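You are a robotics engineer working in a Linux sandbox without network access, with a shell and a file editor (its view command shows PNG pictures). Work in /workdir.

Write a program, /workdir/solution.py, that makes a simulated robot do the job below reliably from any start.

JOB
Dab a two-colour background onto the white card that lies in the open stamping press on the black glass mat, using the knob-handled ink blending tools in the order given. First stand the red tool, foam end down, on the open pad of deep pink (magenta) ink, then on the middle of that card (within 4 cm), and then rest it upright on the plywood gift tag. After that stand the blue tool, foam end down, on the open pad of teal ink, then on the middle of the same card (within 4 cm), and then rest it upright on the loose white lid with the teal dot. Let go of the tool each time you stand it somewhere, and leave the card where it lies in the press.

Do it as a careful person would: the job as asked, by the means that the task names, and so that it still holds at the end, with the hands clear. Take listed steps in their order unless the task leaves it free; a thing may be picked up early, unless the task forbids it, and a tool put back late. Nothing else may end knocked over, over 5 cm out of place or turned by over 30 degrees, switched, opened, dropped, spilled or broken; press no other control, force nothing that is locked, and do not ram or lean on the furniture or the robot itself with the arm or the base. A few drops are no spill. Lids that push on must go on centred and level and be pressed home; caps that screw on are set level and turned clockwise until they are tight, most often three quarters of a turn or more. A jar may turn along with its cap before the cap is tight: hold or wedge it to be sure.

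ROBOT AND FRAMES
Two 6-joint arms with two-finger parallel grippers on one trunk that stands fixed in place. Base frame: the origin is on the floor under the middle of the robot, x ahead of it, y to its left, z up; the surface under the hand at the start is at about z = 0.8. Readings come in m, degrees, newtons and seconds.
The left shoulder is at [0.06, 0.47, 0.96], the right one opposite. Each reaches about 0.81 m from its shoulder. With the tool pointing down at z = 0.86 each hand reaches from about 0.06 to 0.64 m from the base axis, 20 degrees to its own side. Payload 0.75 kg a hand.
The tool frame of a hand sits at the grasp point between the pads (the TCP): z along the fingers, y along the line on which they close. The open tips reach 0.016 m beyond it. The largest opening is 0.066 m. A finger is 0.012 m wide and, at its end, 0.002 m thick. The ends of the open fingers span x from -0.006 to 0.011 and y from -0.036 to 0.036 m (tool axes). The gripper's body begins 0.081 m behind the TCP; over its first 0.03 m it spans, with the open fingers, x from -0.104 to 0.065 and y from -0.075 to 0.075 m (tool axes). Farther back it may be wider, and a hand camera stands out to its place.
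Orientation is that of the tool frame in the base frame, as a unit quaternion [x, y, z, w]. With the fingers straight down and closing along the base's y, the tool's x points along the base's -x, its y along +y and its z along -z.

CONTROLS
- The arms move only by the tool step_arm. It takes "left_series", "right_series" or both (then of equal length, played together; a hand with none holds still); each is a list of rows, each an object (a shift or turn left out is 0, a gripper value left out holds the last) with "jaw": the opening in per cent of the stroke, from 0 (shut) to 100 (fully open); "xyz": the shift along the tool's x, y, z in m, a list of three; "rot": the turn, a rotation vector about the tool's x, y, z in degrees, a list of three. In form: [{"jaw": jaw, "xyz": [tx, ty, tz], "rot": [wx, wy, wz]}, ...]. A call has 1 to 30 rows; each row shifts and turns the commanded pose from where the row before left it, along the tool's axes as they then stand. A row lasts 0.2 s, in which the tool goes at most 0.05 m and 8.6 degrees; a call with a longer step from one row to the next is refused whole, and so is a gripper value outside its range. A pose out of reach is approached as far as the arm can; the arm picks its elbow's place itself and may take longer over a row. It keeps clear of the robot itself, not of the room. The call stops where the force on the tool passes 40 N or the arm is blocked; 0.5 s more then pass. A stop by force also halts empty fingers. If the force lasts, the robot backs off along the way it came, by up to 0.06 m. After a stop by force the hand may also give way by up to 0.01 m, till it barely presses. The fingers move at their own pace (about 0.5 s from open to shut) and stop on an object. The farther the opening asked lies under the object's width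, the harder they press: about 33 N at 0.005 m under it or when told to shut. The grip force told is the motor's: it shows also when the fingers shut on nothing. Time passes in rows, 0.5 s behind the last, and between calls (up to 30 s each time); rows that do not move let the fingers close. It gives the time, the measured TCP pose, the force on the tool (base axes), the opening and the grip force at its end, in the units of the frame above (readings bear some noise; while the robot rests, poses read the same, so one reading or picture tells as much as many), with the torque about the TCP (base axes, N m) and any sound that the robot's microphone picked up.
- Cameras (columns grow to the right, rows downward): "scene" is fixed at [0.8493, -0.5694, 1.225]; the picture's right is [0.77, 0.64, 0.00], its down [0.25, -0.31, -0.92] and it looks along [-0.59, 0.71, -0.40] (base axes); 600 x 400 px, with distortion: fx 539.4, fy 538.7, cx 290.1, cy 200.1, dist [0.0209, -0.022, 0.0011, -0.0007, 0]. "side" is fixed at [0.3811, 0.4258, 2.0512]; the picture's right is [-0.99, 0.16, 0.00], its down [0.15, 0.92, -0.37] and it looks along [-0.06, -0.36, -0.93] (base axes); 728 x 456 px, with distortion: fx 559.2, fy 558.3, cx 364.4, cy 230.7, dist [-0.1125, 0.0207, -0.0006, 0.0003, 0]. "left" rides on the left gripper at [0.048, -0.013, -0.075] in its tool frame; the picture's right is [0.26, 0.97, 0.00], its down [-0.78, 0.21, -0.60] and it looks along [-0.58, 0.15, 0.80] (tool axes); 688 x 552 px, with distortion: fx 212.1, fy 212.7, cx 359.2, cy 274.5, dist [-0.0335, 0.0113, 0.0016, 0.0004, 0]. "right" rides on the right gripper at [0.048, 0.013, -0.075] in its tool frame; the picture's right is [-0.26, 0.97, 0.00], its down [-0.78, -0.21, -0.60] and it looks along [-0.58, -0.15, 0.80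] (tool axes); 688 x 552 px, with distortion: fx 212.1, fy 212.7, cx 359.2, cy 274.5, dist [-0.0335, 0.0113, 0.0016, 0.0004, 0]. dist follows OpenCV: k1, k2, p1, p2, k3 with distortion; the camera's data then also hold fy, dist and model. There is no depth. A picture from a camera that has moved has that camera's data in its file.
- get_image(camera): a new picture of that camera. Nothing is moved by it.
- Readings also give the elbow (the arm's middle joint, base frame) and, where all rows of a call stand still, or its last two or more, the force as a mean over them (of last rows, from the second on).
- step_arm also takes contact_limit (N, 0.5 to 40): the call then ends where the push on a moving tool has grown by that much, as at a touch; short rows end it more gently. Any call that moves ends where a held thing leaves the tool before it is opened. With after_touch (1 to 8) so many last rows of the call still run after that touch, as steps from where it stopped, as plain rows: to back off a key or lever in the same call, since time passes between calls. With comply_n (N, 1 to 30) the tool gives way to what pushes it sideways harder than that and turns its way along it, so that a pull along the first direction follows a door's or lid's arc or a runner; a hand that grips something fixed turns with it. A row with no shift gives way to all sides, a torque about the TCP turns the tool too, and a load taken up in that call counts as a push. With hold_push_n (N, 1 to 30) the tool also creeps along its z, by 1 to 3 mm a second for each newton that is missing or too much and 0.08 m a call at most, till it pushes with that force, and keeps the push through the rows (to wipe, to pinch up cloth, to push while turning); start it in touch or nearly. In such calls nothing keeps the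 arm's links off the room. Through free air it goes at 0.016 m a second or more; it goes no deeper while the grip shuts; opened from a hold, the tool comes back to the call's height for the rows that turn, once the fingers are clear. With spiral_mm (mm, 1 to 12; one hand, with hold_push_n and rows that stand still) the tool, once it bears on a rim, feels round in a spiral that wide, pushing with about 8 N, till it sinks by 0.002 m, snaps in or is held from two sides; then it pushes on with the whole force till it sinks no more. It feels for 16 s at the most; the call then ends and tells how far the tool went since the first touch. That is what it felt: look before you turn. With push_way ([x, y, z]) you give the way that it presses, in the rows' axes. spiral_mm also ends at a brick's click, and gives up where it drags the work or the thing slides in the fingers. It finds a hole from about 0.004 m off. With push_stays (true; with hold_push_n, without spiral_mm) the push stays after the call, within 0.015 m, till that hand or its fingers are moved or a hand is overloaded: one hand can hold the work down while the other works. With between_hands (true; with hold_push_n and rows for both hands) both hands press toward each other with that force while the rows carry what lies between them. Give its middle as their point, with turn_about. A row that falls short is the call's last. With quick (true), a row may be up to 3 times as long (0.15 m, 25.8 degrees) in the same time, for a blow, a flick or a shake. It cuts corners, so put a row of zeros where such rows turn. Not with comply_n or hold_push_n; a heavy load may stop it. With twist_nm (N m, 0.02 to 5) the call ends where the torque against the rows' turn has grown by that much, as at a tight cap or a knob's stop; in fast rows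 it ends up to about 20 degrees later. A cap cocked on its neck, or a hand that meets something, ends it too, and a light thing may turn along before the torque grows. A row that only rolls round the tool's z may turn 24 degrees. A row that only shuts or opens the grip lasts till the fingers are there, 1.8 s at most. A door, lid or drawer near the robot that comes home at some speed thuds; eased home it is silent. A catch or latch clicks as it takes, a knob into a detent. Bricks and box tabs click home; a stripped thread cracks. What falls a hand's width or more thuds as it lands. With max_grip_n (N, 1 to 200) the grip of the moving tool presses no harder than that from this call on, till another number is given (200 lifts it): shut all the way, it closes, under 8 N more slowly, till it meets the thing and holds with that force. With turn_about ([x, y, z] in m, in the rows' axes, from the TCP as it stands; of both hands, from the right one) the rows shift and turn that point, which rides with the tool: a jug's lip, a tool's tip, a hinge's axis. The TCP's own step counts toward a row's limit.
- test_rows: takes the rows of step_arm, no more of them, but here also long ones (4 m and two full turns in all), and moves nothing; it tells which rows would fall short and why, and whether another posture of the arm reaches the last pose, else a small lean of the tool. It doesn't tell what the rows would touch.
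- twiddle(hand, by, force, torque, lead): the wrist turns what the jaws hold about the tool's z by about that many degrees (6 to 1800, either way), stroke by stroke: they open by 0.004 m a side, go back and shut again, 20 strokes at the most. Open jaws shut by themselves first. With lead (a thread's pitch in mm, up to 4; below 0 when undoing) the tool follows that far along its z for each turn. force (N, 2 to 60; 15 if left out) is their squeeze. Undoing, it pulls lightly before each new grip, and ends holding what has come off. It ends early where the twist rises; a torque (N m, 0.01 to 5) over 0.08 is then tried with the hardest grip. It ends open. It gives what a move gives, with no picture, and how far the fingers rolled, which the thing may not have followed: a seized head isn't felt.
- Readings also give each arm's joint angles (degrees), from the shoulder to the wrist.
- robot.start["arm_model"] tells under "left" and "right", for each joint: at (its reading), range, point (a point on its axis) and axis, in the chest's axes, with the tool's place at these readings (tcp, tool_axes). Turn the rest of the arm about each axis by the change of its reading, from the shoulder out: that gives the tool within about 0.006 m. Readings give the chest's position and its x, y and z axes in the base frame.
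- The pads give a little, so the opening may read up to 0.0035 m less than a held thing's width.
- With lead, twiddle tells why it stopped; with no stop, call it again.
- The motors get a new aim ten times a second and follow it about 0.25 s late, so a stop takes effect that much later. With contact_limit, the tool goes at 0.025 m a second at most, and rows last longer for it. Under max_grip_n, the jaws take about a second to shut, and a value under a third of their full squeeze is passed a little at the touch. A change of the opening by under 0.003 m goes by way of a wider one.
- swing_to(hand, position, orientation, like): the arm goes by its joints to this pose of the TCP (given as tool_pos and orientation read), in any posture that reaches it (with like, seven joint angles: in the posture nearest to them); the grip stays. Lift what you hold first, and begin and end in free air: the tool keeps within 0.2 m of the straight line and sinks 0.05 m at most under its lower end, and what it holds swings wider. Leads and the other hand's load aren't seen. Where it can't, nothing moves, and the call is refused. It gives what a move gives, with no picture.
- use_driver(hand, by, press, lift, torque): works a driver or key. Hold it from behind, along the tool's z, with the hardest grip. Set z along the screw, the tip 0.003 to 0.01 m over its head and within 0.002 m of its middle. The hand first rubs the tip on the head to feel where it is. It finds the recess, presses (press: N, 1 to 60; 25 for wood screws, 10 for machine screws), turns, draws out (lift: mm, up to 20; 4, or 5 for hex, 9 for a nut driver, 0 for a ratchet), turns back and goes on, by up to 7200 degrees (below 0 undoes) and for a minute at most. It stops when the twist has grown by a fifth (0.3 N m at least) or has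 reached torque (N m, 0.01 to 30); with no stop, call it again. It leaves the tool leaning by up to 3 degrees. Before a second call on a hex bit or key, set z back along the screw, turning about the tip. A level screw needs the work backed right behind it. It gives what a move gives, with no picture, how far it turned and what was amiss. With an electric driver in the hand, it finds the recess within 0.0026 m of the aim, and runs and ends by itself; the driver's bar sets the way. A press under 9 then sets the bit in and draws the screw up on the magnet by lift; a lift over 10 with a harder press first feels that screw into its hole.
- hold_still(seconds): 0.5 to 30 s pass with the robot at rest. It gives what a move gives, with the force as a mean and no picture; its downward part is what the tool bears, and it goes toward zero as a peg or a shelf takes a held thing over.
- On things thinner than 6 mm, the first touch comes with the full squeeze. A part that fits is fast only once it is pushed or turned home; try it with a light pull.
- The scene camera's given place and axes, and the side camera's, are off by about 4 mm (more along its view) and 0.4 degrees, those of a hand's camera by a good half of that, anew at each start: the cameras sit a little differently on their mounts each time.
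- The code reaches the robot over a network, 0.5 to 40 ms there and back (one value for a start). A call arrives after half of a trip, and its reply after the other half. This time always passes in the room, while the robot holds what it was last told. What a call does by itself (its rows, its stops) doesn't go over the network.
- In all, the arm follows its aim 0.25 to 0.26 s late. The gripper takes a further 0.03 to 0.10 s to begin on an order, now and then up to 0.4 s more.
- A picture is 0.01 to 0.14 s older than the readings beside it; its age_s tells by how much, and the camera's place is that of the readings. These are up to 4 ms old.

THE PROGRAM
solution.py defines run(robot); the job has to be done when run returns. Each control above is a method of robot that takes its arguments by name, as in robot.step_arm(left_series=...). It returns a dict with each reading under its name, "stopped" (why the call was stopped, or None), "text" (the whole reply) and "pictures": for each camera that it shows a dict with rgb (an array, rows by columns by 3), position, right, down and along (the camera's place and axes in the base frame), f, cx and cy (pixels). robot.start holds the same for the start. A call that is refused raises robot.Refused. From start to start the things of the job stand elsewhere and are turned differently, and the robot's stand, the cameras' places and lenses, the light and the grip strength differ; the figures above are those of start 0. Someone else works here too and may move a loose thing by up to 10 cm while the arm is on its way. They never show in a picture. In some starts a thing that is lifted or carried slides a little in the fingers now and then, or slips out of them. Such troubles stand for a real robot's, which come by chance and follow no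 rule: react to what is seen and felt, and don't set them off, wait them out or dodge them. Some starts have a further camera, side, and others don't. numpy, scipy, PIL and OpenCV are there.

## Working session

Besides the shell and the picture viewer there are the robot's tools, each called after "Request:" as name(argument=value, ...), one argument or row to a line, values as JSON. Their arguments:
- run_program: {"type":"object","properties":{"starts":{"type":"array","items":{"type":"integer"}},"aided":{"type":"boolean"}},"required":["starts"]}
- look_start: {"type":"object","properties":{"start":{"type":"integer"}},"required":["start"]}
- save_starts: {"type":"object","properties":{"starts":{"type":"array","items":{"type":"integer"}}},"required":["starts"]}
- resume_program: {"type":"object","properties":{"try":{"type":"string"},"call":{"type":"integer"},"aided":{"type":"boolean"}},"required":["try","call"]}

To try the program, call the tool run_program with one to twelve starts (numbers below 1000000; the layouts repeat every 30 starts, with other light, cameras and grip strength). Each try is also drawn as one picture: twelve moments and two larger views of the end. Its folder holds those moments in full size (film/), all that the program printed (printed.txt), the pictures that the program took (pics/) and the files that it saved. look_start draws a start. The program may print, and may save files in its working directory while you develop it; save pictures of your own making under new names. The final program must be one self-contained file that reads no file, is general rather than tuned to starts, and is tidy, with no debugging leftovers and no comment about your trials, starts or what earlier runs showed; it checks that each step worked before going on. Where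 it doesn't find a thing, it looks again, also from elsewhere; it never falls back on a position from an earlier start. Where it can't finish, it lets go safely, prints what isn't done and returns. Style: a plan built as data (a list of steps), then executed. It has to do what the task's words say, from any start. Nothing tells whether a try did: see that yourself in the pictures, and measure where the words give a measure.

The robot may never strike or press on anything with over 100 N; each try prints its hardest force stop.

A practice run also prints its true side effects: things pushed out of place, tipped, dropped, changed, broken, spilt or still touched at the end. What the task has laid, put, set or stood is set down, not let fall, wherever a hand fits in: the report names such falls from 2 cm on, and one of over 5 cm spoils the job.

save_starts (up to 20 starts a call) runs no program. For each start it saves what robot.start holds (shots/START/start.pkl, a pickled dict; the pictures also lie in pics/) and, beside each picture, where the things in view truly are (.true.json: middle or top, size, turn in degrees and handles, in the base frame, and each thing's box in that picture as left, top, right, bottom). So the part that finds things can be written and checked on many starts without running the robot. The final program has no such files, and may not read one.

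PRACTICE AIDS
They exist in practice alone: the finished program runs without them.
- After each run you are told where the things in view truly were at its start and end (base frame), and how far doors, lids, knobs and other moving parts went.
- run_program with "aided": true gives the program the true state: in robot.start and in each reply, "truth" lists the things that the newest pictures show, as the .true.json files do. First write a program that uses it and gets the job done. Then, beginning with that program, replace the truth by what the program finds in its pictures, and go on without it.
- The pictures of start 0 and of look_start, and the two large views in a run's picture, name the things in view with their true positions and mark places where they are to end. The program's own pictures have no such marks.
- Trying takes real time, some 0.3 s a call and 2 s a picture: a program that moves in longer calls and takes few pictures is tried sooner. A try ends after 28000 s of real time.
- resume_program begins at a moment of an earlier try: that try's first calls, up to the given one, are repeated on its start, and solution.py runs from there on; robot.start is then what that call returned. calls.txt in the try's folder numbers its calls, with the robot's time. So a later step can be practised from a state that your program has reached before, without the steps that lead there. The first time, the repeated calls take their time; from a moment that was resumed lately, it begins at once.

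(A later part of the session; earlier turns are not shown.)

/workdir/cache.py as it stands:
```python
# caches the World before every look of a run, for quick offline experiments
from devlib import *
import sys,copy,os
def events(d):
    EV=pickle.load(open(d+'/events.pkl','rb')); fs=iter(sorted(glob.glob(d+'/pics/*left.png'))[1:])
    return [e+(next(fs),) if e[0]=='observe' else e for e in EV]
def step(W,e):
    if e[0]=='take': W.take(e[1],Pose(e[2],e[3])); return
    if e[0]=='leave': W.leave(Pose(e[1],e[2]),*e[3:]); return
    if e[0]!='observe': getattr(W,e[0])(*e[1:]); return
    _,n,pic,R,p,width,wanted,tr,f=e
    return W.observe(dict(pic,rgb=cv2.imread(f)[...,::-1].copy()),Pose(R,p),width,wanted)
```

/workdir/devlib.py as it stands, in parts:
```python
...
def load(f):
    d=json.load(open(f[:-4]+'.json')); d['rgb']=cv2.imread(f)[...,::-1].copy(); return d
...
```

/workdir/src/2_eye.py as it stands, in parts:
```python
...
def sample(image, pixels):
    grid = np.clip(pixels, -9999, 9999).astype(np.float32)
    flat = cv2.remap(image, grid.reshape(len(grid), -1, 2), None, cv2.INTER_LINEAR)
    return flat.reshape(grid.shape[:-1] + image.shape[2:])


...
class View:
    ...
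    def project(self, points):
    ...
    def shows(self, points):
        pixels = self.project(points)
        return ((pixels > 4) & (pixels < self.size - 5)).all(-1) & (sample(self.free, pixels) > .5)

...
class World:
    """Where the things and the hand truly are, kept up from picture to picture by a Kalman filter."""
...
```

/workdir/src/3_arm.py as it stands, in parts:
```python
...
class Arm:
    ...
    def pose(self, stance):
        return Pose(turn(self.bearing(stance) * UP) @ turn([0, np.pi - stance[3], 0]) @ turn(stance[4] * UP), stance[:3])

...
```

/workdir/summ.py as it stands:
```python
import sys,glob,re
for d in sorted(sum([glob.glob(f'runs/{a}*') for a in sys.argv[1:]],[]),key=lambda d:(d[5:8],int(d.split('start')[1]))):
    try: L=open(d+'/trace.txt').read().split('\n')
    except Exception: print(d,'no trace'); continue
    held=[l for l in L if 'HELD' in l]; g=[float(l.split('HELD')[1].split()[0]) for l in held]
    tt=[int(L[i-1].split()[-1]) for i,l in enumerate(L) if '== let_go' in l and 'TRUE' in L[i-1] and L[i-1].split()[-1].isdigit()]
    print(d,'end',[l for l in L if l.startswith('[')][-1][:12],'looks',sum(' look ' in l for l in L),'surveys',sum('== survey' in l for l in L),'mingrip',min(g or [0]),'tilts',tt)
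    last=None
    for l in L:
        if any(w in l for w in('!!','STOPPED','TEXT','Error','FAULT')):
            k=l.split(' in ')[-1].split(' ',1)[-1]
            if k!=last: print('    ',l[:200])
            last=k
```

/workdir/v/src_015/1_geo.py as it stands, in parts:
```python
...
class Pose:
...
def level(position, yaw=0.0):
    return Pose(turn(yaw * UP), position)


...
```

```bash
cd /workdir; cp solution.py v/good_016.py; python summ.py 016; grep -h "lag" runs/016*/trace.txt | awk '{$1="";$2="";print}' | awk 'NR%6==0'; grep -c FOUND runs/016*/trace.txt; ls runs/016_start21 | grep -v ov_ | head -20
```

```text
runs/016_start21 end [128 166.4]  looks 53 surveys 3 mingrip 0.94 tilts []
runs/016_start22 end [131 178.9]  looks 54 surveys 3 mingrip 0.9 tilts []
runs/016_start24 end [130 175.5]  looks 53 surveys 3 mingrip 0.86 tilts []
runs/016_start25 end [131 182.4]  looks 54 surveys 3 mingrip 0.89 tilts []
runs/016_start26 end [130 170.9]  looks 53 surveys 3 mingrip 0.89 tilts []
runs/016_start27 end [130 179.3]  looks 53 surveys 3 mingrip 0.91 tilts []
runs/016_start28 end [127 170.2]  looks 53 surveys 3 mingrip 0.88 tilts []
runs/016_start29 end [131 179.7]  looks 53 surveys 3 mingrip 0.83 tilts []
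  lag [-0.1 0.1 0.2 -0.1 0.1 -0. 0.2 0.2 -0.5 -0.2]
  lag [-0.1 0.2 0.2 0.1 0.1 0.1 0.2 -0.2 0.1 0. ]
  lag [ 0.1 0.4 0.7 0.1 -0. -0. 0.3 0.1 -0.1 -0.1]
  lag [-0.1 -0.5 -0.8 0.5 0.1 -0. -0.1 -0.8 0.5 -0.2]
  lag [-0. 0.5 0.5 0.1 0.2 0.2 0.4 0.5 -0.6 0.2]
  lag [-0. -0. -0.2 0.1 0.1 0. -0.2 -0.2 -0.1 -0.1]
  lag [ 0.1 0. 0.7 -0.1 0.2 0.1 0.4 0.3 -0.3 -0. ]
  lag [-0.2 0.3 0.6 -0.1 -0.1 -0.2 0.1 0. -0.1 -0.2]
runs/016_start21/trace.txt:4
runs/016_start22/trace.txt:5
runs/016_start24/trace.txt:4
runs/016_start25/trace.txt:2
runs/016_start26/trace.txt:2
runs/016_start27/trace.txt:4
runs/016_start28/trace.txt:2
runs/016_start29/trace.txt:3
calls.txt
events.pkl
film
film.png
pics
printed.txt
solution.py
trace.txt
```

View /workdir/runs/016_start29/film.png

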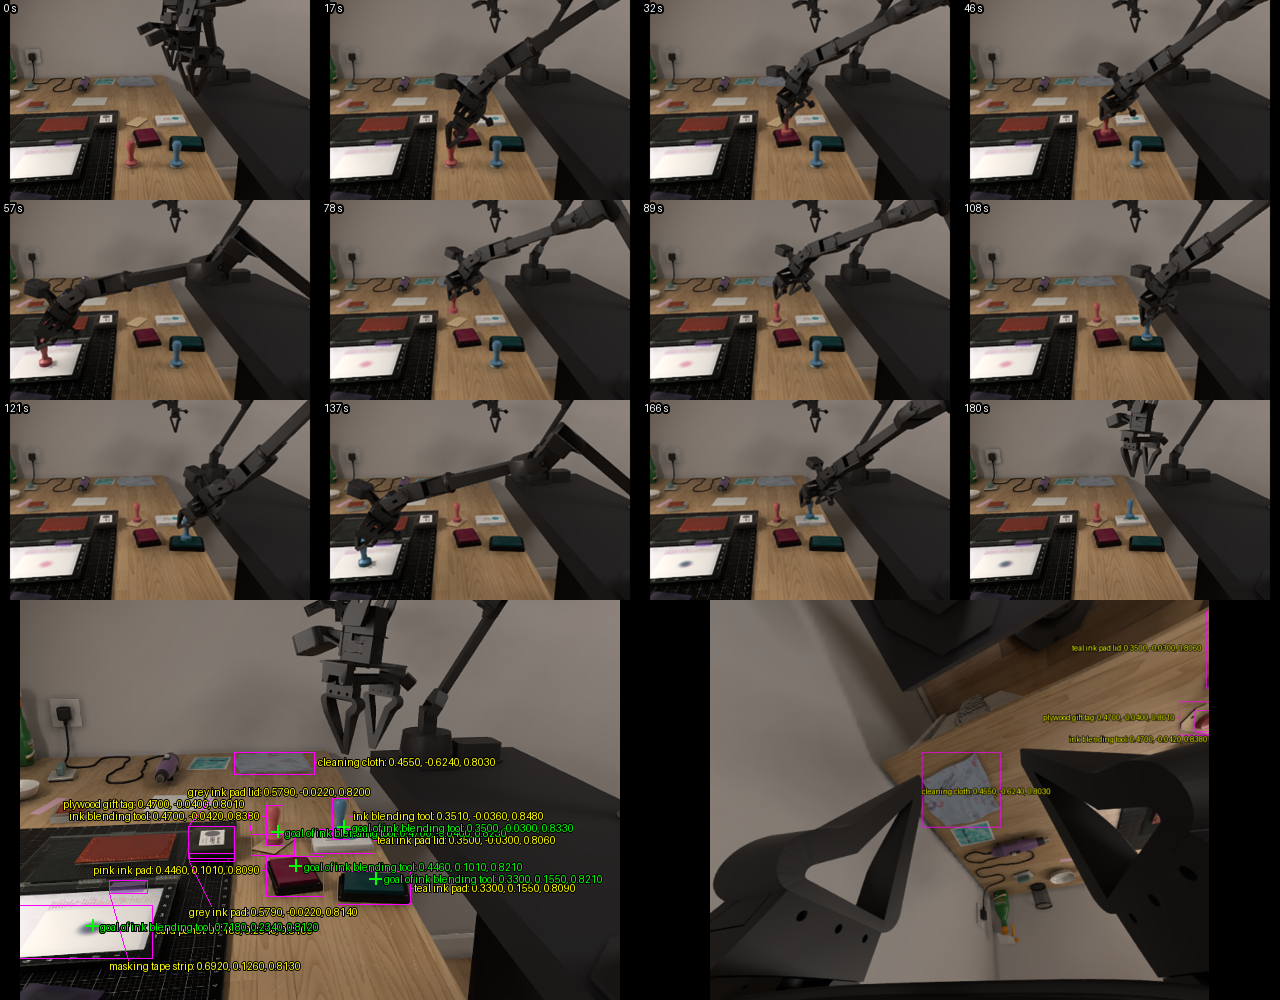

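```bash
cd /workdir; cat > t8.py <<'E'
# rectified sheet views at the card looks; cached to v/cards.pkl
from cache import *
from multiprocessing import Pool
def one(d):
    cv2.setNumThreads(1)
    E=events(d); W=World(Pose(E[0][3],E[0][4])); out=[]
    for e in E:
        s=step(W,e)
        if e[0]=='observe' and 'card' in s and W.matches['card'].shown>.35:
            x,y=np.meshgrid(np.arange(-.115,.1151,.001),np.arange(-.09,.0901,.001))
            P=W['card']; P=P if P.R[0,0]>0 else P@level([0,0,0],np.pi)
            g=P(np.dstack([x,y,np.full_like(x,.0097)])); v=W.view
            out.append(dict(d=d,n=e[1],wanted=e[6],held=W.held,rgb=sample(v.rgb,v.project(g))*np.exp(v.wood[2])-6,shown=v.shows(g),dist=np.linalg.norm(P.p-v.pose.p),m=tuple(W.matches['card'])))
        if e[0]=='leave' and sum(o['wanted'][0]=='card' for o in out)>0: break
    return out
if __name__=='__main__':
    R=Pool(2).map(one,sorted(glob.glob('runs/01[46]*')))
    pickle.dump(R,open('v/cards.pkl','wb')); print([len(r) for r in R])
E
OMP_NUM_THREADS=1 python t8.py; python - <<'E'
import pickle,numpy as np,cv2
R=pickle.load(open('/workdir/v/cards.pkl','rb')); rows=[]
for r in R[::2]:
    c=[o for o in r if o['wanted'][0]=='card']; pre=[o for o in r if o['wanted'][0]!='card']
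    ims=[]
    for o in [pre[0],pre[-1],c[0],c[1]]:
        im=o['rgb']; m=np.median(im[o['shown']],0); im=np.clip((im/m-1)*600+170,0,255)*o['shown'][...,None]
        im=np.ascontiguousarray(im.astype(np.uint8)[...,::-1]); cv2.putText(im,'%s d%.2f %d'%(o['d'][-2:],o['dist'],m.mean()),(3,12),0,.4,(0,0,255),1); ims.append(im)
    rows.append(np.hstack(ims))
cv2.imwrite('/workdir/v/a.png',np.hstack([np.vstack(rows[:4]),np.vstack(rows[4:8])]))
E
```

```text
[4, 14, 9, 16, 10, 8, 15, 12, 11, 16, 7, 7, 6, 14, 13, 12]Traceback (most recent call last):
  File "<stdin>", line 6, in <module>
IndexError: list index out of range
```

View /workdir/v/a.png

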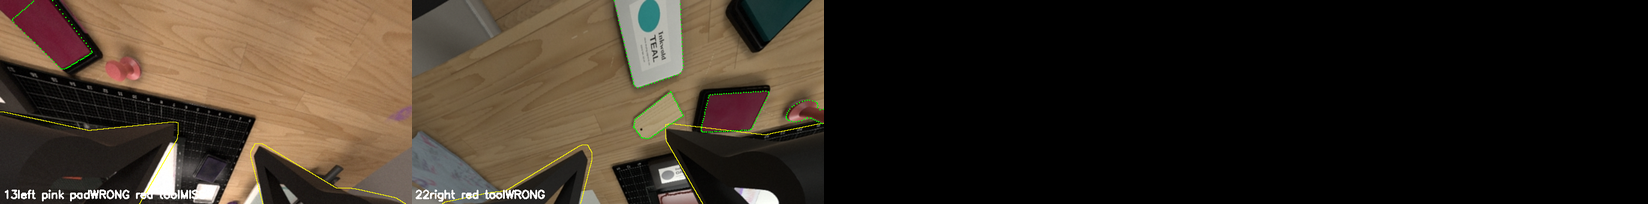

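```bash
cd /workdir; sed -i "s/if e\[0\]=='leave' and sum.*/if e[0]=='leave' and sum(x[0]=='leave' for x in E[:E.index(e)+1] )>=2 if False else (e[0]=='leave' and (cnt:=cnt+1)>=2): break/; s/out=\[\]$/out=[]; cnt=0/" t8.py; OMP_NUM_THREADS=1 python t8.py; python - <<'E'
import pickle,numpy as np,cv2
R=pickle.load(open('/workdir/v/cards.pkl','rb')); rows=[]
for r in R[::2]:
    c=[o for o in r if o['wanted'][0]=='card' and o['held']]; pre=[o for o in r if not o['held']]
    ims=[]
    for o in [pre[0],pre[-1],c[0],c[min(1,len(c)-1)]]:
        im=o['rgb']; m=np.median(im[o['shown']],0); im=np.clip((im/m-1)*600+170,0,255)*o['shown'][...,None]
        im=np.ascontiguousarray(im.astype(np.uint8)[...,::-1]); cv2.putText(im,'%s d%.2f %d'%(o['d'][-2:],o['dist'],m.mean()),(3,12),0,.4,(0,0,255),1); ims.append(im)
    rows.append(np.hstack(ims))
cv2.imwrite('/workdir/v/a.png',np.hstack([np.vstack(rows[:4]),np.vstack(rows[4:8])]))
E
```

```text
[9, 14, 14, 16, 15, 14, 15, 12, 11, 16, 15, 15, 13, 14, 13, 12]
```

View /workdir/v/a.png

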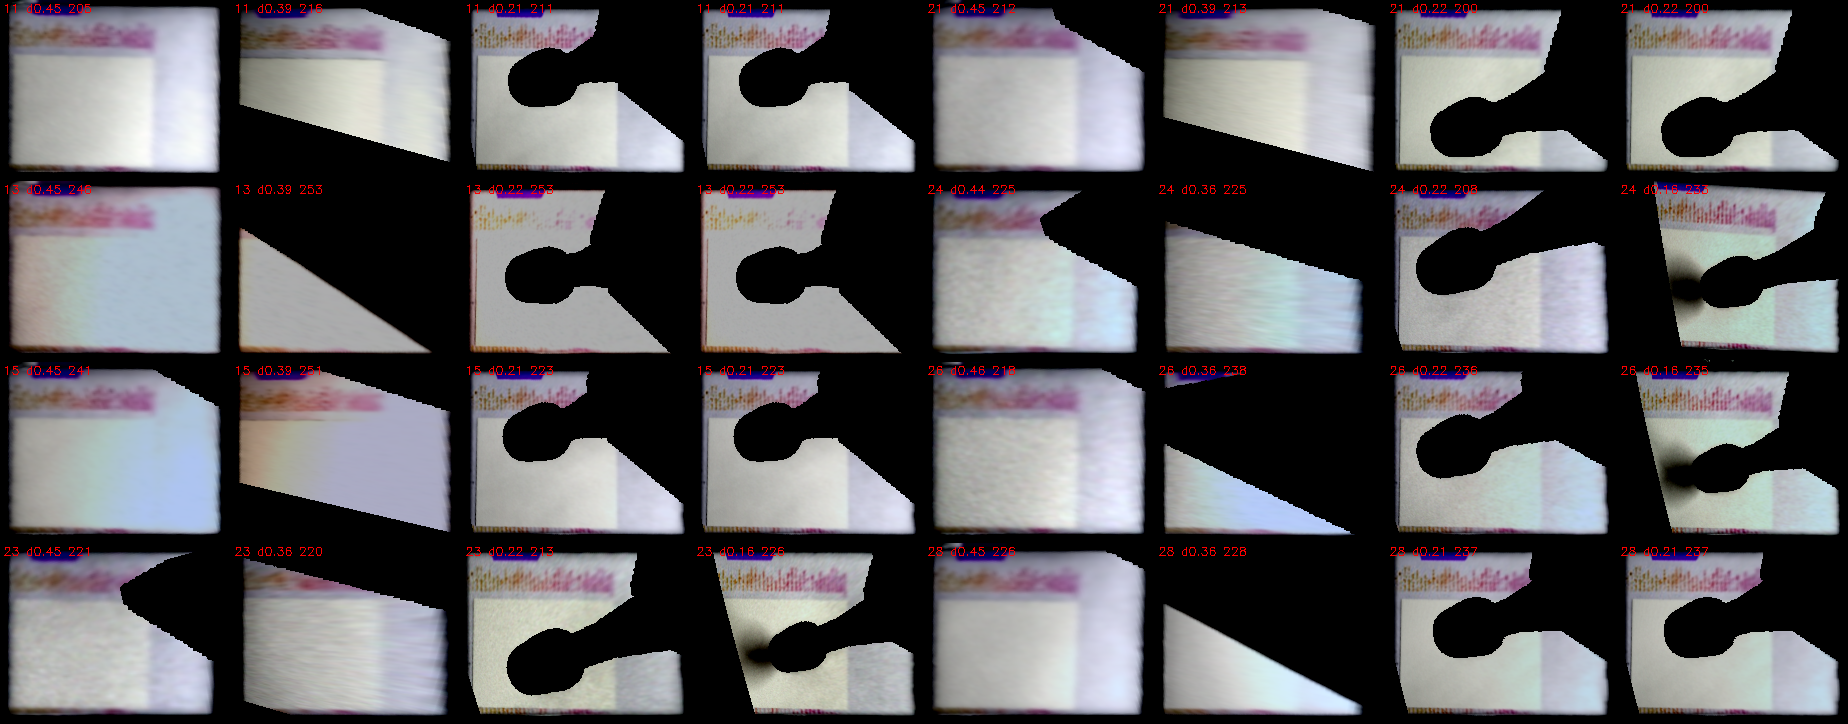

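```bash
cd /workdir; sed -i "s/shown>.35/shown>.1/; s/runs\/01\[46\]\*/runs\/01[2346]*/" t8.py; OMP_NUM_THREADS=1 python t8.py; python - <<'E'
import pickle,numpy as np,cv2
R=pickle.load(open('/workdir/v/cards.pkl','rb')); rows=[]
print([(r[0]['d'][5:].replace('_start','_'),int(np.median([np.median(o['rgb'][o['shown']]) for o in r if o['held'] and o['shown'].any()] or [0]))) for r in R if r])
for r in R:
    if not r or not any(r[0]['d'].endswith(k) for k in ('start13','start9','start10','start14')): continue
    c=[o for o in r if o['wanted'][0]=='card']; ims=[]
    for o in ([r[0]]+c+[c[-1]]*5)[:6]:
        im=o['rgb']; m=np.median(im[o['shown']],0); im=np.clip((im/m-1)*600+170,0,255)*o['shown'][...,None]
        im=np.ascontiguousarray(im.astype(np.uint8)[...,::-1]); cv2.putText(im,'%s d%.2f %d'%(o['d'][-2:],o['dist'],m.mean()),(3,12),0,.4,(0,0,255),1); ims.append(im)
    rows.append(np.hstack(ims))
cv2.imwrite('/workdir/v/a.png',np.vstack(rows))
E
```

```text
[17, 15, 17, 28, 21, 17, 1, 17, 18, 20, 17, 16, 17, 20, 17, 19, 17, 16, 15, 16, 16, 16, 16, 16, 16, 16, 16]
[('012_0', 235), ('012_1', 197), ('012_2', 230), ('013_10', 233), ('013_3', 221), ('013_4', 252), ('013_5', 0), ('013_6', 212), ('013_7', 249), ('013_8', 236), ('013_9', 254), ('014_11', 214), ('014_12', 226), ('014_13', 245), ('014_14', 219), ('014_15', 225), ('014_18', 217), ('014_23', 220), ('014_5', 213), ('016_21', 200), ('016_22', 253), ('016_24', 227), ('016_25', 222), ('016_26', 233), ('016_27', 253), ('016_28', 223), ('016_29', 209)]
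```

View /workdir/v/a.png

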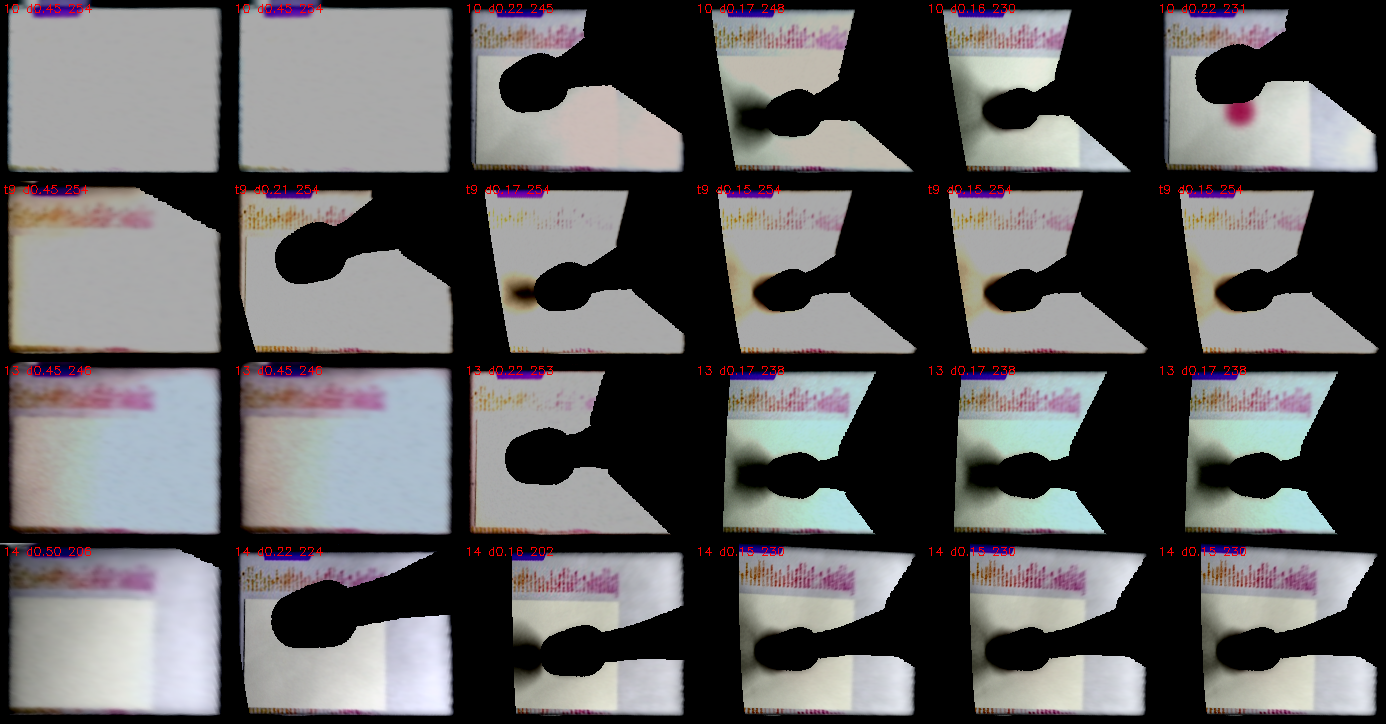

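```bash
cd /workdir; cat > t9.py <<'E'
import pickle,numpy as np,cv2,sys
R=[r for r in pickle.load(open('/workdir/v/cards.pkl','rb')) if len(r)>3]
L,Wd=141,109
def votes(o):
    paper=np.log(o['rgb'][7:-8,7:-7]+6).astype(np.float32); shown=o['shown'][7:-8,7:-7]
    red,green,blue=cv2.split(paper); light=paper.mean(2); cream=green-blue; pink=red-green
    usable=cv2.erode((shown&(light>np.median(light[shown])-.3)).astype(np.float32),np.ones((3,3)))
    ink=usable*np.clip((pink-np.median(pink[shown]))/.04-.75,0,1)
    clean=usable*(1-cv2.dilate(ink,np.ones((3,3))))
    total=-DIRT*cv2.blur(ink,(L,Wd))
    for axis,out,box in((1,L//2,(1,Wd)),(0,Wd//2,(L,1))):
        for sign in(1,-1):
            inner,outer=(lambda a:np.roll(a,sign*3,axis)),(lambda a:np.roll(a,-sign*3,axis))
            step=np.clip((inner(cream)-outer(cream))/.02,-1,1)*inner(clean)*outer(clean)
            seam=np.clip((np.minimum(inner(light),outer(light))-light)/.02-.3,0,1)*inner(clean)*outer(clean)
            seam=cv2.dilate(seam,np.ones((1,3) if axis else (3,1)))
            total+=np.roll(cv2.blur(step+seam,box),-sign*out,axis)/4
    return total[Wd//2:-(Wd//2),L//2:-(L//2)]
DIRT=4
exec(sys.argv[1] if len(sys.argv)>1 else '')
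ims=[]
for r in R:
    first=[i for i,o in enumerate(r) if o['wanted'][0]=='card' and o['held']]
    V=[votes(o) if o['shown'].mean()>.15 else 0 for o in r]; out=[]
    for upto in (first[0],first[0]+1,first[0]+2):
        v=sum(V[:upto]); 
        if np.isscalar(v): out.append('none'); continue
        y,x=np.unravel_index(v.argmax(),v.shape); Y,X=np.indices(v.shape); X=X-v.shape[1]//2; Y=Y-v.shape[0]//2
        good=np.hypot(X+31,Y-22)<14
        out.append('(%3d,%3d) %5.2f'%(X[y,x],Y[y,x],v[good].max()-v[~good].max()))
    print(r[0]['d'][5:].ljust(12),*out,sep='  ')
    ims.append(cv2.resize(np.clip((v-v.max())*200+255,0,255).astype(np.uint8),None,fx=2,fy=2))
ims+=[ims[0]*0]*(-len(ims)%9); cv2.imwrite('v/a.png',np.vstack([np.hstack([np.pad(i,2) for i in ims[k:k+9]]) for k in range(0,len(ims),9)]))
E
python t9.py
```

```text
012_start0    (-38,-29)   nan  (-38,-29)   nan  (-38,-29)   nan
012_start1    (-31, 20)  0.62  (-38,-29)   nan  (-38,-29)   nan
012_start2    (-38,-29)   nan  (-38,-29)   nan  (-38,-29)   nan
013_start10   (-38,-29)   nan  (-38,-29)   nan  (-38,-29)   nan
013_start3    (-38,-29)   nan  (-38,-29)   nan  (-38,-29)   nan
013_start4    ( 37, 25) -0.08  (-38,-29)   nan  (-38,-29)   nan
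013_start6    (-38,-29)   nan  (-38,-29)   nan  (-38,-29)   nan
013_start7    (-38,-29)   nan  (-38,-29)   nan  (-38,-29)   nan
013_start8    (-38,-29)   nan  (-38,-29)   nan  (-38,-29)   nan
013_start9    (-38,-29)   nan  (-38,-29)   nan  (-38,-29)   nan
014_start11   (-38,-29)   nan  (-38,-29)   nan  (-38,-29)   nan
014_start12   (-38,-29)   nan  (-38,-29)   nan  (-38,-29)   nan
014_start13   (-38,-29)   nan  (-38,-29)   nan  (-38,-29)   nan
014_start14   (-38,-29)   nan  (-38,-29)   nan  (-38,-29)   nan
014_start15   (-38,-29)   nan  (-38,-29)   nan  (-38,-29)   nan
014_start18   (-38,-29)   nan  (-38,-29)   nan  (-38,-29)   nan
014_start23   (-38,-29)   nan  (-38,-29)   nan  (-38,-29)   nan
014_start5    (-38,-29)   nan  (-38,-29)   nan  (-38,-29)   nan
016_start21   (-38,-29)   nan  (-38,-29)   nan  (-38,-29)   nan
016_start22   (-38,-29)   nan  (-38,-29)   nan  (-38,-29)   nan
016_start24   (-38,-29)   nan  (-38,-29)   nan  (-38,-29)   nan
016_start25   (-38,-29)   nan  (-38,-29)   nan  (-38,-29)   nan
016_start26   (-32, 23)  0.68  (-38,-29)   nan  (-38,-29)   nan
016_start27   (-38,-29)   nan  (-38,-29)   nan  (-38,-29)   nan
016_start28   (-38,-29)   nan  (-38,-29)   nan  (-38,-29)   nan
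016_start29   (-38,-29)   nan  (-38,-29)   nan  (-38,-29)   nan/workdir/t9.py:5: RuntimeWarning: divide by zero encountered in log
  paper=np.log(o['rgb'][7:-8,7:-7]+6).astype(np.float32); shown=o['shown'][7:-8,7:-7]
/workdir/t9.py:6: RuntimeWarning: invalid value encountered in subtract
  red,green,blue=cv2.split(paper); light=paper.mean(2); cream=green-blue; pink=red-green
/workdir/t9.py:15: RuntimeWarning: invalid value encountered in subtract
  seam=np.clip((np.minimum(inner(light),outer(light))-light)/.02-.3,0,1)*inner(clean)*outer(clean)
/workdir/t9.py:32: RuntimeWarning: invalid value encountered in cast
  ims.append(cv2.resize(np.clip((v-v.max())*200+255,0,255).astype(np.uint8),None,fx=2,fy=2))
```

```bash
cd /workdir; sed -i "s/np.log(o\['rgb'\]\[7:-8,7:-7\]+6)/np.log(o['rgb'][7:-8,7:-7]+6.01)/" t9.py; python t9.py
```

```text
012_start0    (-29, 23)  0.57  (-33, 23)  0.79  (-33, 22)  0.93
012_start1    (-31, 20)  0.62  (-32, 20)  0.84  (-32, 20)  0.98
012_start2    (-32, 21)  1.16  (-32, 21)  1.59  (-32, 21)  1.62
013_start10   ( 37,-28) -0.19  (-32, 23)  0.22  (-32, 22)  0.28
013_start3    (-32, 22)  1.11  (-32, 22)  1.69  (-32, 22)  1.83
013_start4    ( 37, 25) -0.08  (-32, 23)  0.18  (-32, 23)  0.50
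013_start6    (-32, 22)  1.17  (-32, 22)  1.66  (-32, 22)  1.69
013_start7    ( 35, 28) -0.81  ( 35, 28) -1.02  ( 35, 28) -0.73
013_start8    (-32, 21)  1.22  (-32, 21)  1.73  (-32, 21)  1.86
013_start9    (-33, 20)  0.34  (-33, 20)  0.28  (-33, 20)  0.22
014_start11   (-32, 21)  1.19  (-32, 21)  1.73  (-32, 20)  1.87
014_start12   (-19, 19)  0.01  (-30, 19)  0.03  (-30, 19)  0.17
014_start13   ( -8, 20) -0.33  ( -9, 20) -0.24  ( -9, 20) -0.26
014_start14   (-32, 21)  0.63  (-32, 21)  1.07  (-32, 20)  1.21
014_start15   (-32, 21)  1.29  (-32, 21)  1.91  (-32, 21)  1.97
014_start18   (-32, 21)  0.42  (-32, 21)  0.78  (-32, 21)  0.91
014_start23   (-32, 21)  1.18  (-33, 20)  1.51  (-33, 20)  1.64
014_start5    (-32, 23)  1.08  (-31, 22)  1.64  (-31, 22)  1.79
016_start21   (-32, 22)  1.31  (-32, 22)  1.85  (-32, 22)  1.94
016_start22   (-32, 23)  0.63  (-32, 22)  0.66  (-32, 21)  0.83
016_start24   (-32, 21)  0.63  (-32, 21)  1.17  (-31, 20)  1.18
016_start25   (-32, 20)  1.31  (-32, 20)  1.79  (-32, 20)  1.85
016_start26   (-32, 23)  0.67  (-32, 23)  1.15  (-32, 22)  1.21
016_start27   ( 37,-29) -0.83  ( 36,-29) -1.11  ( 36,-29) -0.96
016_start28   (-32, 23)  1.07  (-32, 23)  1.51  (-32, 23)  1.58
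016_start29   (-31, 22)  0.47  (-31, 22)  0.59  (-31, 22)  0.70
```

```bash
cd /workdir; python - <<'E'
s=open('t9.py').read()
s=s.replace("ink=usable*np.clip((pink-np.median(pink[shown]))/.04-.75,0,1)","ink=usable*np.clip(cv2.morphologyEx(np.where(usable,pink,1).astype(np.float32),cv2.MORPH_TOPHAT,np.ones((TH,TH)))/.03-.75,0,1); dull=np.maximum(green,blue)<np.log(SAT)")
s=s.replace("*inner(clean)*outer(clean)\n            seam=","*inner(clean*dull)*outer(clean*dull)\n            seam=")
s=s.replace("DIRT=4","DIRT=4;TH=25;SAT=256")
open('t9.py','w').write(s)
E
python t9.py
```

```text
012_start0    (-29, 23)  0.51  (-33, 23)  0.75  (-33, 22)  0.88
012_start1    (-31, 20)  0.65  (-32, 20)  0.88  (-32, 20)  1.02
012_start2    (-32, 20)  0.92  (-32, 20)  1.30  (-32, 20)  1.30
013_start10   ( 36, 13) -0.32  (-32, 22)  0.07  (-32, 22)  0.07
013_start3    (-32, 21)  0.98  (-32, 21)  1.56  (-32, 21)  1.55
013_start4    ( 37, 27) -0.38  ( 37, 23) -0.19  (-30, 19)  0.04
013_start6    (-32, 22)  1.23  (-32, 22)  1.73  (-32, 22)  1.74
013_start7    ( 35, 14) -0.38  ( 35, 14) -0.43  ( 35, 19) -0.29
013_start8    (-32, 20)  1.17  (-32, 20)  1.59  (-32, 20)  1.71
013_start9    (-33, 20)  0.40  (-33, 20)  0.41  (-33, 20)  0.41
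014_start11   (-32, 20)  1.06  (-32, 20)  1.58  (-32, 20)  1.65
014_start12   (-32, 19)  0.67  (-32, 19)  0.86  (-32, 19)  0.99
014_start13   (-31, 19)  0.60  (-31, 19)  0.59  (-31, 19)  0.59
014_start14   (-32, 20)  0.65  (-32, 20)  1.01  (-32, 20)  1.14
014_start15   (-32, 20)  1.36  (-32, 20)  1.99  (-32, 20)  1.98
014_start18   (-32, 20)  0.44  (-32, 20)  0.80  (-32, 20)  0.93
014_start23   (-32, 20)  1.27  (-33, 20)  1.60  (-33, 20)  1.74
014_start5    (-32, 21)  1.07  (-31, 21)  1.65  (-31, 20)  1.80
016_start21   (-32, 21)  1.35  (-32, 21)  1.87  (-32, 21)  1.97
016_start22   (-32, 20)  0.51  (-32, 20)  0.51  (-32, 20)  0.67
016_start24   (-32, 20)  1.07  (-32, 20)  1.63  (-32, 19)  1.65
016_start25   (-32, 19)  1.36  (-32, 19)  1.81  (-32, 19)  1.87
016_start26   (-32, 20)  0.58  (-32, 20)  0.95  (-32, 19)  0.94
016_start27   ( 37,-29) -1.10  ( 36,-29) -1.34  ( 36,-29) -0.76
016_start28   (-32, 22)  0.87  (-32, 22)  1.16  (-32, 21)  1.29
016_start29   (-31, 21)  0.54  (-31, 20)  0.65  (-31, 20)  0.70
```

```bash
cd /workdir; python - <<'E'
s=open('t9.py').read()
s=s.replace("o['rgb'][7:-8,7:-7]","o['rgb']").replace("shown=o['shown'][7:-8,7:-7]","shown=o['shown']&np.pad(np.ones((167,217),bool),7)")
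s=s.replace("return total[Wd//2:-(Wd//2),L//2:-(L//2)]","return total[7+Wd//2:-(Wd//2)-7,7+L//2:-(L//2)-7]")
s=s.replace("    print(r[0]","    if any(o!='none' and float(o[-5:])<LIM for o in out): print(r[0]").replace("DIRT=4;","LIM=.45;DIRT=4;")
open('t9.py','w').write(s)
E
python t9.py
```

```text
013_start10   (-33, 22)  0.01  (-32, 22)  0.41  (-32, 22)  0.41
013_start4    ( 21,-24) -0.12  (-30, 22)  0.18  (-30, 19)  0.35
013_start7    (-34, 19)  0.03  (-34, 19)  0.05  (-34, 20)  0.17
013_start9    (-33, 20)  0.38  (-33, 20)  0.42  (-33, 20)  0.42
014_start18   (-32, 20)  0.43  (-32, 20)  0.77  (-32, 20)  0.90
016_start27   (-32,-24) -0.17  (-32,-24) -0.17  (-29, 19)  0.08
```

```bash
cd /workdir; python - <<'E'
import pickle,numpy as np,cv2
R=pickle.load(open('/workdir/v/cards.pkl','rb')); rows=[]
for r in R:
    if not r or not any(r[0]['d'].endswith(k) for k in ('start27','start7','start4')): continue
    c=[o for o in r if o['wanted'][0]=='card' and o['held']]; pre=[o for o in r if o['shown'].mean()>.15 and o['n']<c[0]['n']]; ims=[]
    for o in (pre[:1]+pre[-2:]+c+[c[-1]]*5)[:6]:
        im=o['rgb']; m=np.median(im[o['shown']],0); im=np.clip((im/m-1)*600+170,0,255)*o['shown'][...,None]
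        im=np.ascontiguousarray(im.astype(np.uint8)[...,::-1]); cv2.putText(im,'%s d%.2f %d'%(o['d'][-2:],o['dist'],m.mean()),(3,12),0,.4,(0,0,255),1); ims.append(im)
    rows.append(np.hstack(ims))
cv2.imwrite('/workdir/v/a.png',np.vstack(rows))
E
```

```text
(no output)
```

View /workdir/v/a.png

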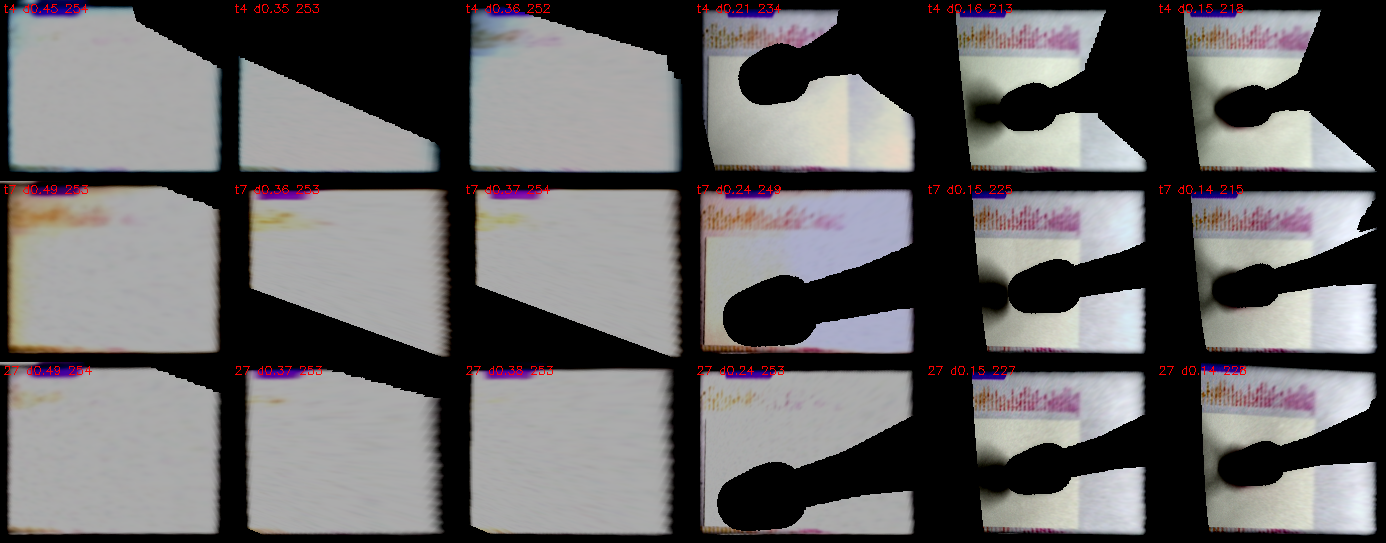

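```bash
cd /workdir; sed -i "/cnt:=cnt/d" t8.py; sed -i "s/runs\/01\[2346\]\*/runs\/01[23456]*/; s/rgb=sample(v.rgb,v.project(g))\*np.exp(v.wood\[2\])-6,/rgb=(sample(v.rgb,v.project(g))*np.exp(v.wood[2])-6).astype(np.float16),/" t8.py; OMP_NUM_THREADS=1 python t8.py; python - <<'E'
s=open('t9.py').read()
s=s[:s.index('ims=[]')].replace("np.log(o['rgb']+6.01)","np.log(o['rgb'].astype(np.float32)+6.1)").replace("LIM=.45;","LIM=.45;TEMP=.04;NEAR=.3;")+'''
worst=[]
for r in R:
    first=[i for i,o in enumerate(r) if o['wanted'][0]=='card' and o['held']]
    if len(first)<2: continue
    V=[votes(o) if o['shown'].mean()>.1 and o['dist']<NEAR else np.zeros((59,77)) for o in r]; S=np.cumsum(V,0); out=[]
    Y,X=np.indices(S[0].shape); X=X-X.shape[1]//2; Y=Y-Y.shape[0]//2; good=np.hypot(X+31,Y-22)<14
    def est(v): w=np.exp((v-v.max())/TEMP); return np.array([(w*X).sum(),(w*Y).sum()])/w.sum()
    err=[np.linalg.norm(est(v)-[-31,22]) for v in S]; mar=[v[good].max()-v[~good].max() for v in S]
    k=first[1]; worst.append((err[first[0]],err[k],max(err[k:]),mar[first[0]],mar[k],min(mar[k:]),mar[-1]))
    if min(mar[first[0]:])<LIM: print(r[0]['d'][5:].ljust(12),np.round(worst[-1],2))
worst=np.array(worst); print(len(worst),worst[:,:3].max(0).round(1),worst[:,3:].min(0).round(2),np.median(worst,0).round(2))
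'''
open('t9.py','w').write(s)
E
python t9.py; python t9.py "DIRT=8;LIM=0"; python t9.py "DIRT=2;LIM=0"
```

```text
[40, 46, 40, 28, 50, 46, 1, 41, 42, 44, 48, 42, 38, 49, 45, 38, 41, 38, 39, 19, 12, 25, 0, 44, 44, 45, 42, 44, 44, 43, 47]
012_start0   [2.51 2.62 2.84 0.33 0.46 0.46 2.36]
012_start1   [2.04 1.83 2.69 0.22 0.36 0.36 2.34]
012_start2   [2.74 3.11 3.59 0.39 0.39 0.39 1.14]
013_start10  [2.93 3.22 3.61 0.11 0.2  0.2  1.85]
013_start3   [2.39 3.48 3.48 0.27 0.57 0.57 3.54]
013_start4   [7.32 1.98 2.94 0.1  0.44 0.44 1.91]
013_start7   [3.416e+01 9.210e+00 9.210e+00 3.000e-02 1.200e-01 1.200e-01 1.220e+00]
013_start8   [3.32 3.07 3.26 0.38 0.58 0.58 2.08]
013_start9   [39.41 39.71 39.71  0.    0.    0.    0.2 ]
014_start11  [2.03 2.   2.77 0.2  0.61 0.61 3.11]
014_start12  [3.05 2.13 2.52 0.18 0.35 0.35 1.53]
014_start13  [ 3.798e+01  2.130e+01  2.130e+01  1.000e-02 -0.000e+00 -0.000e+00
  1.570e+00]
014_start14  [5.85 1.82 2.97 0.1  0.5  0.5  2.06]
014_start15  [2.23 3.04 3.04 0.17 0.56 0.56 1.5 ]
014_start18  [1.69 2.07 2.39 0.37 0.48 0.48 2.23]
014_start23  [3.14 3.18 3.22 0.33 0.45 0.45 2.6 ]
014_start5   [2.39 2.06 2.53 0.24 0.67 0.67 2.45]
016_start22  [3.341e+01 5.770e+00 5.770e+00 1.000e-02 1.500e-01 1.500e-01 1.570e+00]
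016_start24  [2.81 4.91 4.91 0.15 0.32 0.32 3.08]
016_start25  [2.3  3.2  3.2  0.18 0.48 0.48 2.31]
016_start26  [2.72 3.69 3.69 0.17 0.38 0.38 1.51]
016_start27  [38.72  7.8   7.8   0.    0.12  0.12  1.92]
016_start28  [2.58 2.34 3.15 0.22 0.47 0.47 2.48]
016_start29  [6.99 4.31 4.31 0.14 0.25 0.25 2.68]
27 [39.4 39.7 39.7] [ 0.  -0.  -0.   0.2] [2.81 3.11 3.22 0.18 0.45 0.45 2.06]
014_start13  [ 3.728e+01  2.133e+01  2.133e+01  2.000e-02 -1.000e-02 -1.000e-02
  1.600e+00]
016_start27  [39.36  7.91  7.91 -0.    0.12  0.12  1.92]
27 [39.4 39.2 39.2] [-0.   -0.01 -0.01  0.21] [2.95 3.26 3.27 0.22 0.45 0.45 2.07]
013_start9   [ 3.877e+01  3.915e+01  3.915e+01 -0.000e+00 -3.000e-02 -3.000e-02
  1.900e-01]
014_start13  [ 3.799e+01  2.154e+01  2.154e+01  1.000e-02 -0.000e+00 -0.000e+00
  1.560e+00]
27 [38.8 39.1 39.1] [-0.   -0.03 -0.03  0.19] [3.06 2.98 3.19 0.16 0.44 0.44 2.06]
```

```bash
cd /workdir; python - <<'E'
s=open('t9.py').read()
a,b=s.index('def votes'),s.index('LIM=.45')
s=s[:a]+'''def votes(o):
    paper=np.log(o['rgb'].astype(np.float32)+6.1); shown=o['shown']&np.pad(np.ones((167,217),bool),7)
    red,green,blue=cv2.split(paper); light=paper.min(2); cream=green-blue
    usable=cv2.erode((shown&(light>np.median(light[shown])-.4)).astype(np.float32),np.ones((3,3)))
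    ink=usable*np.clip(cv2.morphologyEx(light*usable,cv2.MORPH_BLACKHAT,np.ones((TH,TH)))/INK-.75,0,1)
    dull=usable*(1-ink)*(np.maximum(green,blue)<np.log(SAT))
    total=-DIRT*cv2.blur(ink,(L-8,Wd-8))
    for axis,out,box in((1,L//2,(1,Wd)),(0,Wd//2,(L,1))):
        for sign in(1,-1):
            inner,outer=(lambda a,k=3:np.roll(a,sign*k,axis)),(lambda a,k=3:np.roll(a,-sign*k,axis))
            step=np.clip((inner(cream)-outer(cream))/.02,-1,1)*inner(dull)*outer(dull)
            seam=np.clip((np.minimum(inner(light,K),outer(light,K))-light)/SEAM-.3,0,1)*inner(usable*(1-ink))*usable
            total+=np.roll(cv2.blur(step+cv2.dilate(seam,np.ones((1,3) if axis else (3,1))),box),-sign*out,axis)/4
    return total[7+Wd//2:-(Wd//2)-7,7+L//2:-(L//2)-7]
'''+s[b:].replace("LIM=.45;","np.set_printoptions(suppress=True);LIM=.1;INK=.03;SEAM=.015;K=2;").replace("TH=25","TH=9")
s=s.replace("if min(mar[first[0]:])<LIM","if min(mar[k:])<LIM")
open('t9.py','w').write(s)
E
for v in "" "DIRT=8" "K=3" "INK=.05;DIRT=8" "NEAR=.6"; do echo "== $v"; python t9.py "$v"; done
```

```text
== 
013_start10  [4.29 4.36 4.36 0.07 0.07 0.07 2.24]
013_start9   [16.98 17.91 17.91 -0.   -0.01 -0.01  0.46]
27 [30.7 17.9 17.9] [-0.06 -0.01 -0.01  0.46] [2.94 3.08 3.31 0.19 0.45 0.45 2.18]
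== DIRT=8
013_start10  [3.56 4.09 4.09 0.07 0.08 0.08 2.24]
013_start9   [15.56 17.27 17.27  0.02  0.01  0.01  0.56]
27 [30.3 17.3 17.3] [-0.06  0.01  0.01  0.56] [2.94 3.09 3.31 0.21 0.46 0.46 2.18]
== K=3
013_start10  [5.71 6.19 6.19 0.04 0.06 0.06 2.09]
013_start9   [18.93 19.81 19.81 -0.   -0.01 -0.01  0.42]
27 [32.  19.8 19.8] [-0.06 -0.01 -0.01  0.42] [2.91 3.15 3.68 0.18 0.43 0.43 2.16]
== INK=.05;DIRT=8
013_start10  [4.72 4.46 4.46 0.07 0.07 0.07 2.23]
013_start9   [17.83 19.08 19.08 -0.01 -0.02 -0.02  0.33]
27 [32.1 19.1 19.1] [-0.07 -0.02 -0.02  0.33] [2.79 2.86 3.02 0.19 0.44 0.44 2.18]
== NEAR=.6
27 [18.4  3.3  4.8] [-0.16  0.23  0.23  0.81] [1.88 1.55 2.29 1.07 1.19 1.16 2.99]
```

```bash
cd /workdir; sed -i 's/NEAR=.3;/NEAR=.6;/' t9.py; for v in "SAT=999" "DIRT=0" "DIRT=8" "SEAM=99" "K=3" "TEMP=.08"; do echo "== $v"; python t9.py "LIM=-9;$v"; done; grep -n "card" src/*.py | grep -v "^src/dev\|PLAN\|Step(" | cut -c1-150
```

```text
== SAT=999
27 [39.8 38.1 69.4] [-0.77 -0.46 -1.25 -1.15] [1.86 1.66 2.15 1.38 1.49 1.49 3.37]
== DIRT=0
27 [36.9 36.8 36.8] [-0.56 -0.54 -0.94 -0.93] [1.9  1.86 2.73 1.07 1.19 1.17 3.01]
== DIRT=8
27 [16.   3.3  4.9] [-0.1   0.24  0.24  0.98] [1.88 1.51 2.29 1.16 1.19 1.16 2.97]
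== SEAM=99
27 [50.5 48.  48. ] [-0.05 -0.03 -0.03  0.43] [1.98 1.82 2.32 0.89 1.   0.99 2.74]
== K=3
27 [19.9  5.   5.2] [-0.33  0.06  0.06  0.6 ] [1.97 1.72 2.9  1.07 1.19 1.17 3.  ]
== TEMP=.08
27 [24.6  8.3  8.3] [-0.16  0.23  0.23  0.81] [1.71 1.59 2.55 1.07 1.19 1.16 2.99]
src/1_geo.py:1:"""Dabs a two-colour background onto the card in the stamping press with two knob-handled blending tools.
src/2_eye.py:15:    "card": Kind(SHEET, [(-999, 999), (-1, .3), (-.25, 9)], True, .65),
src/2_eye.py:124:        """Tells things from their look-alikes: the lid has a teal dot, and the card's sheet has the press round it, not wood."""
src/2_eye.py:127:        return name != "card" or self.share(WOOD, pose(ROUND_SHEET)) < .04
src/2_eye.py:272:        """The middle of a thing's top face. The card lies in the corner of its sheet that is nearest to the left arm."""
src/2_eye.py:274:        if name != "card":
src/4_job.py:9:TOLERANCE = {"pink pad": .018, "teal pad": .018, "card": .025, "tag": .014, "lid": .02}
```

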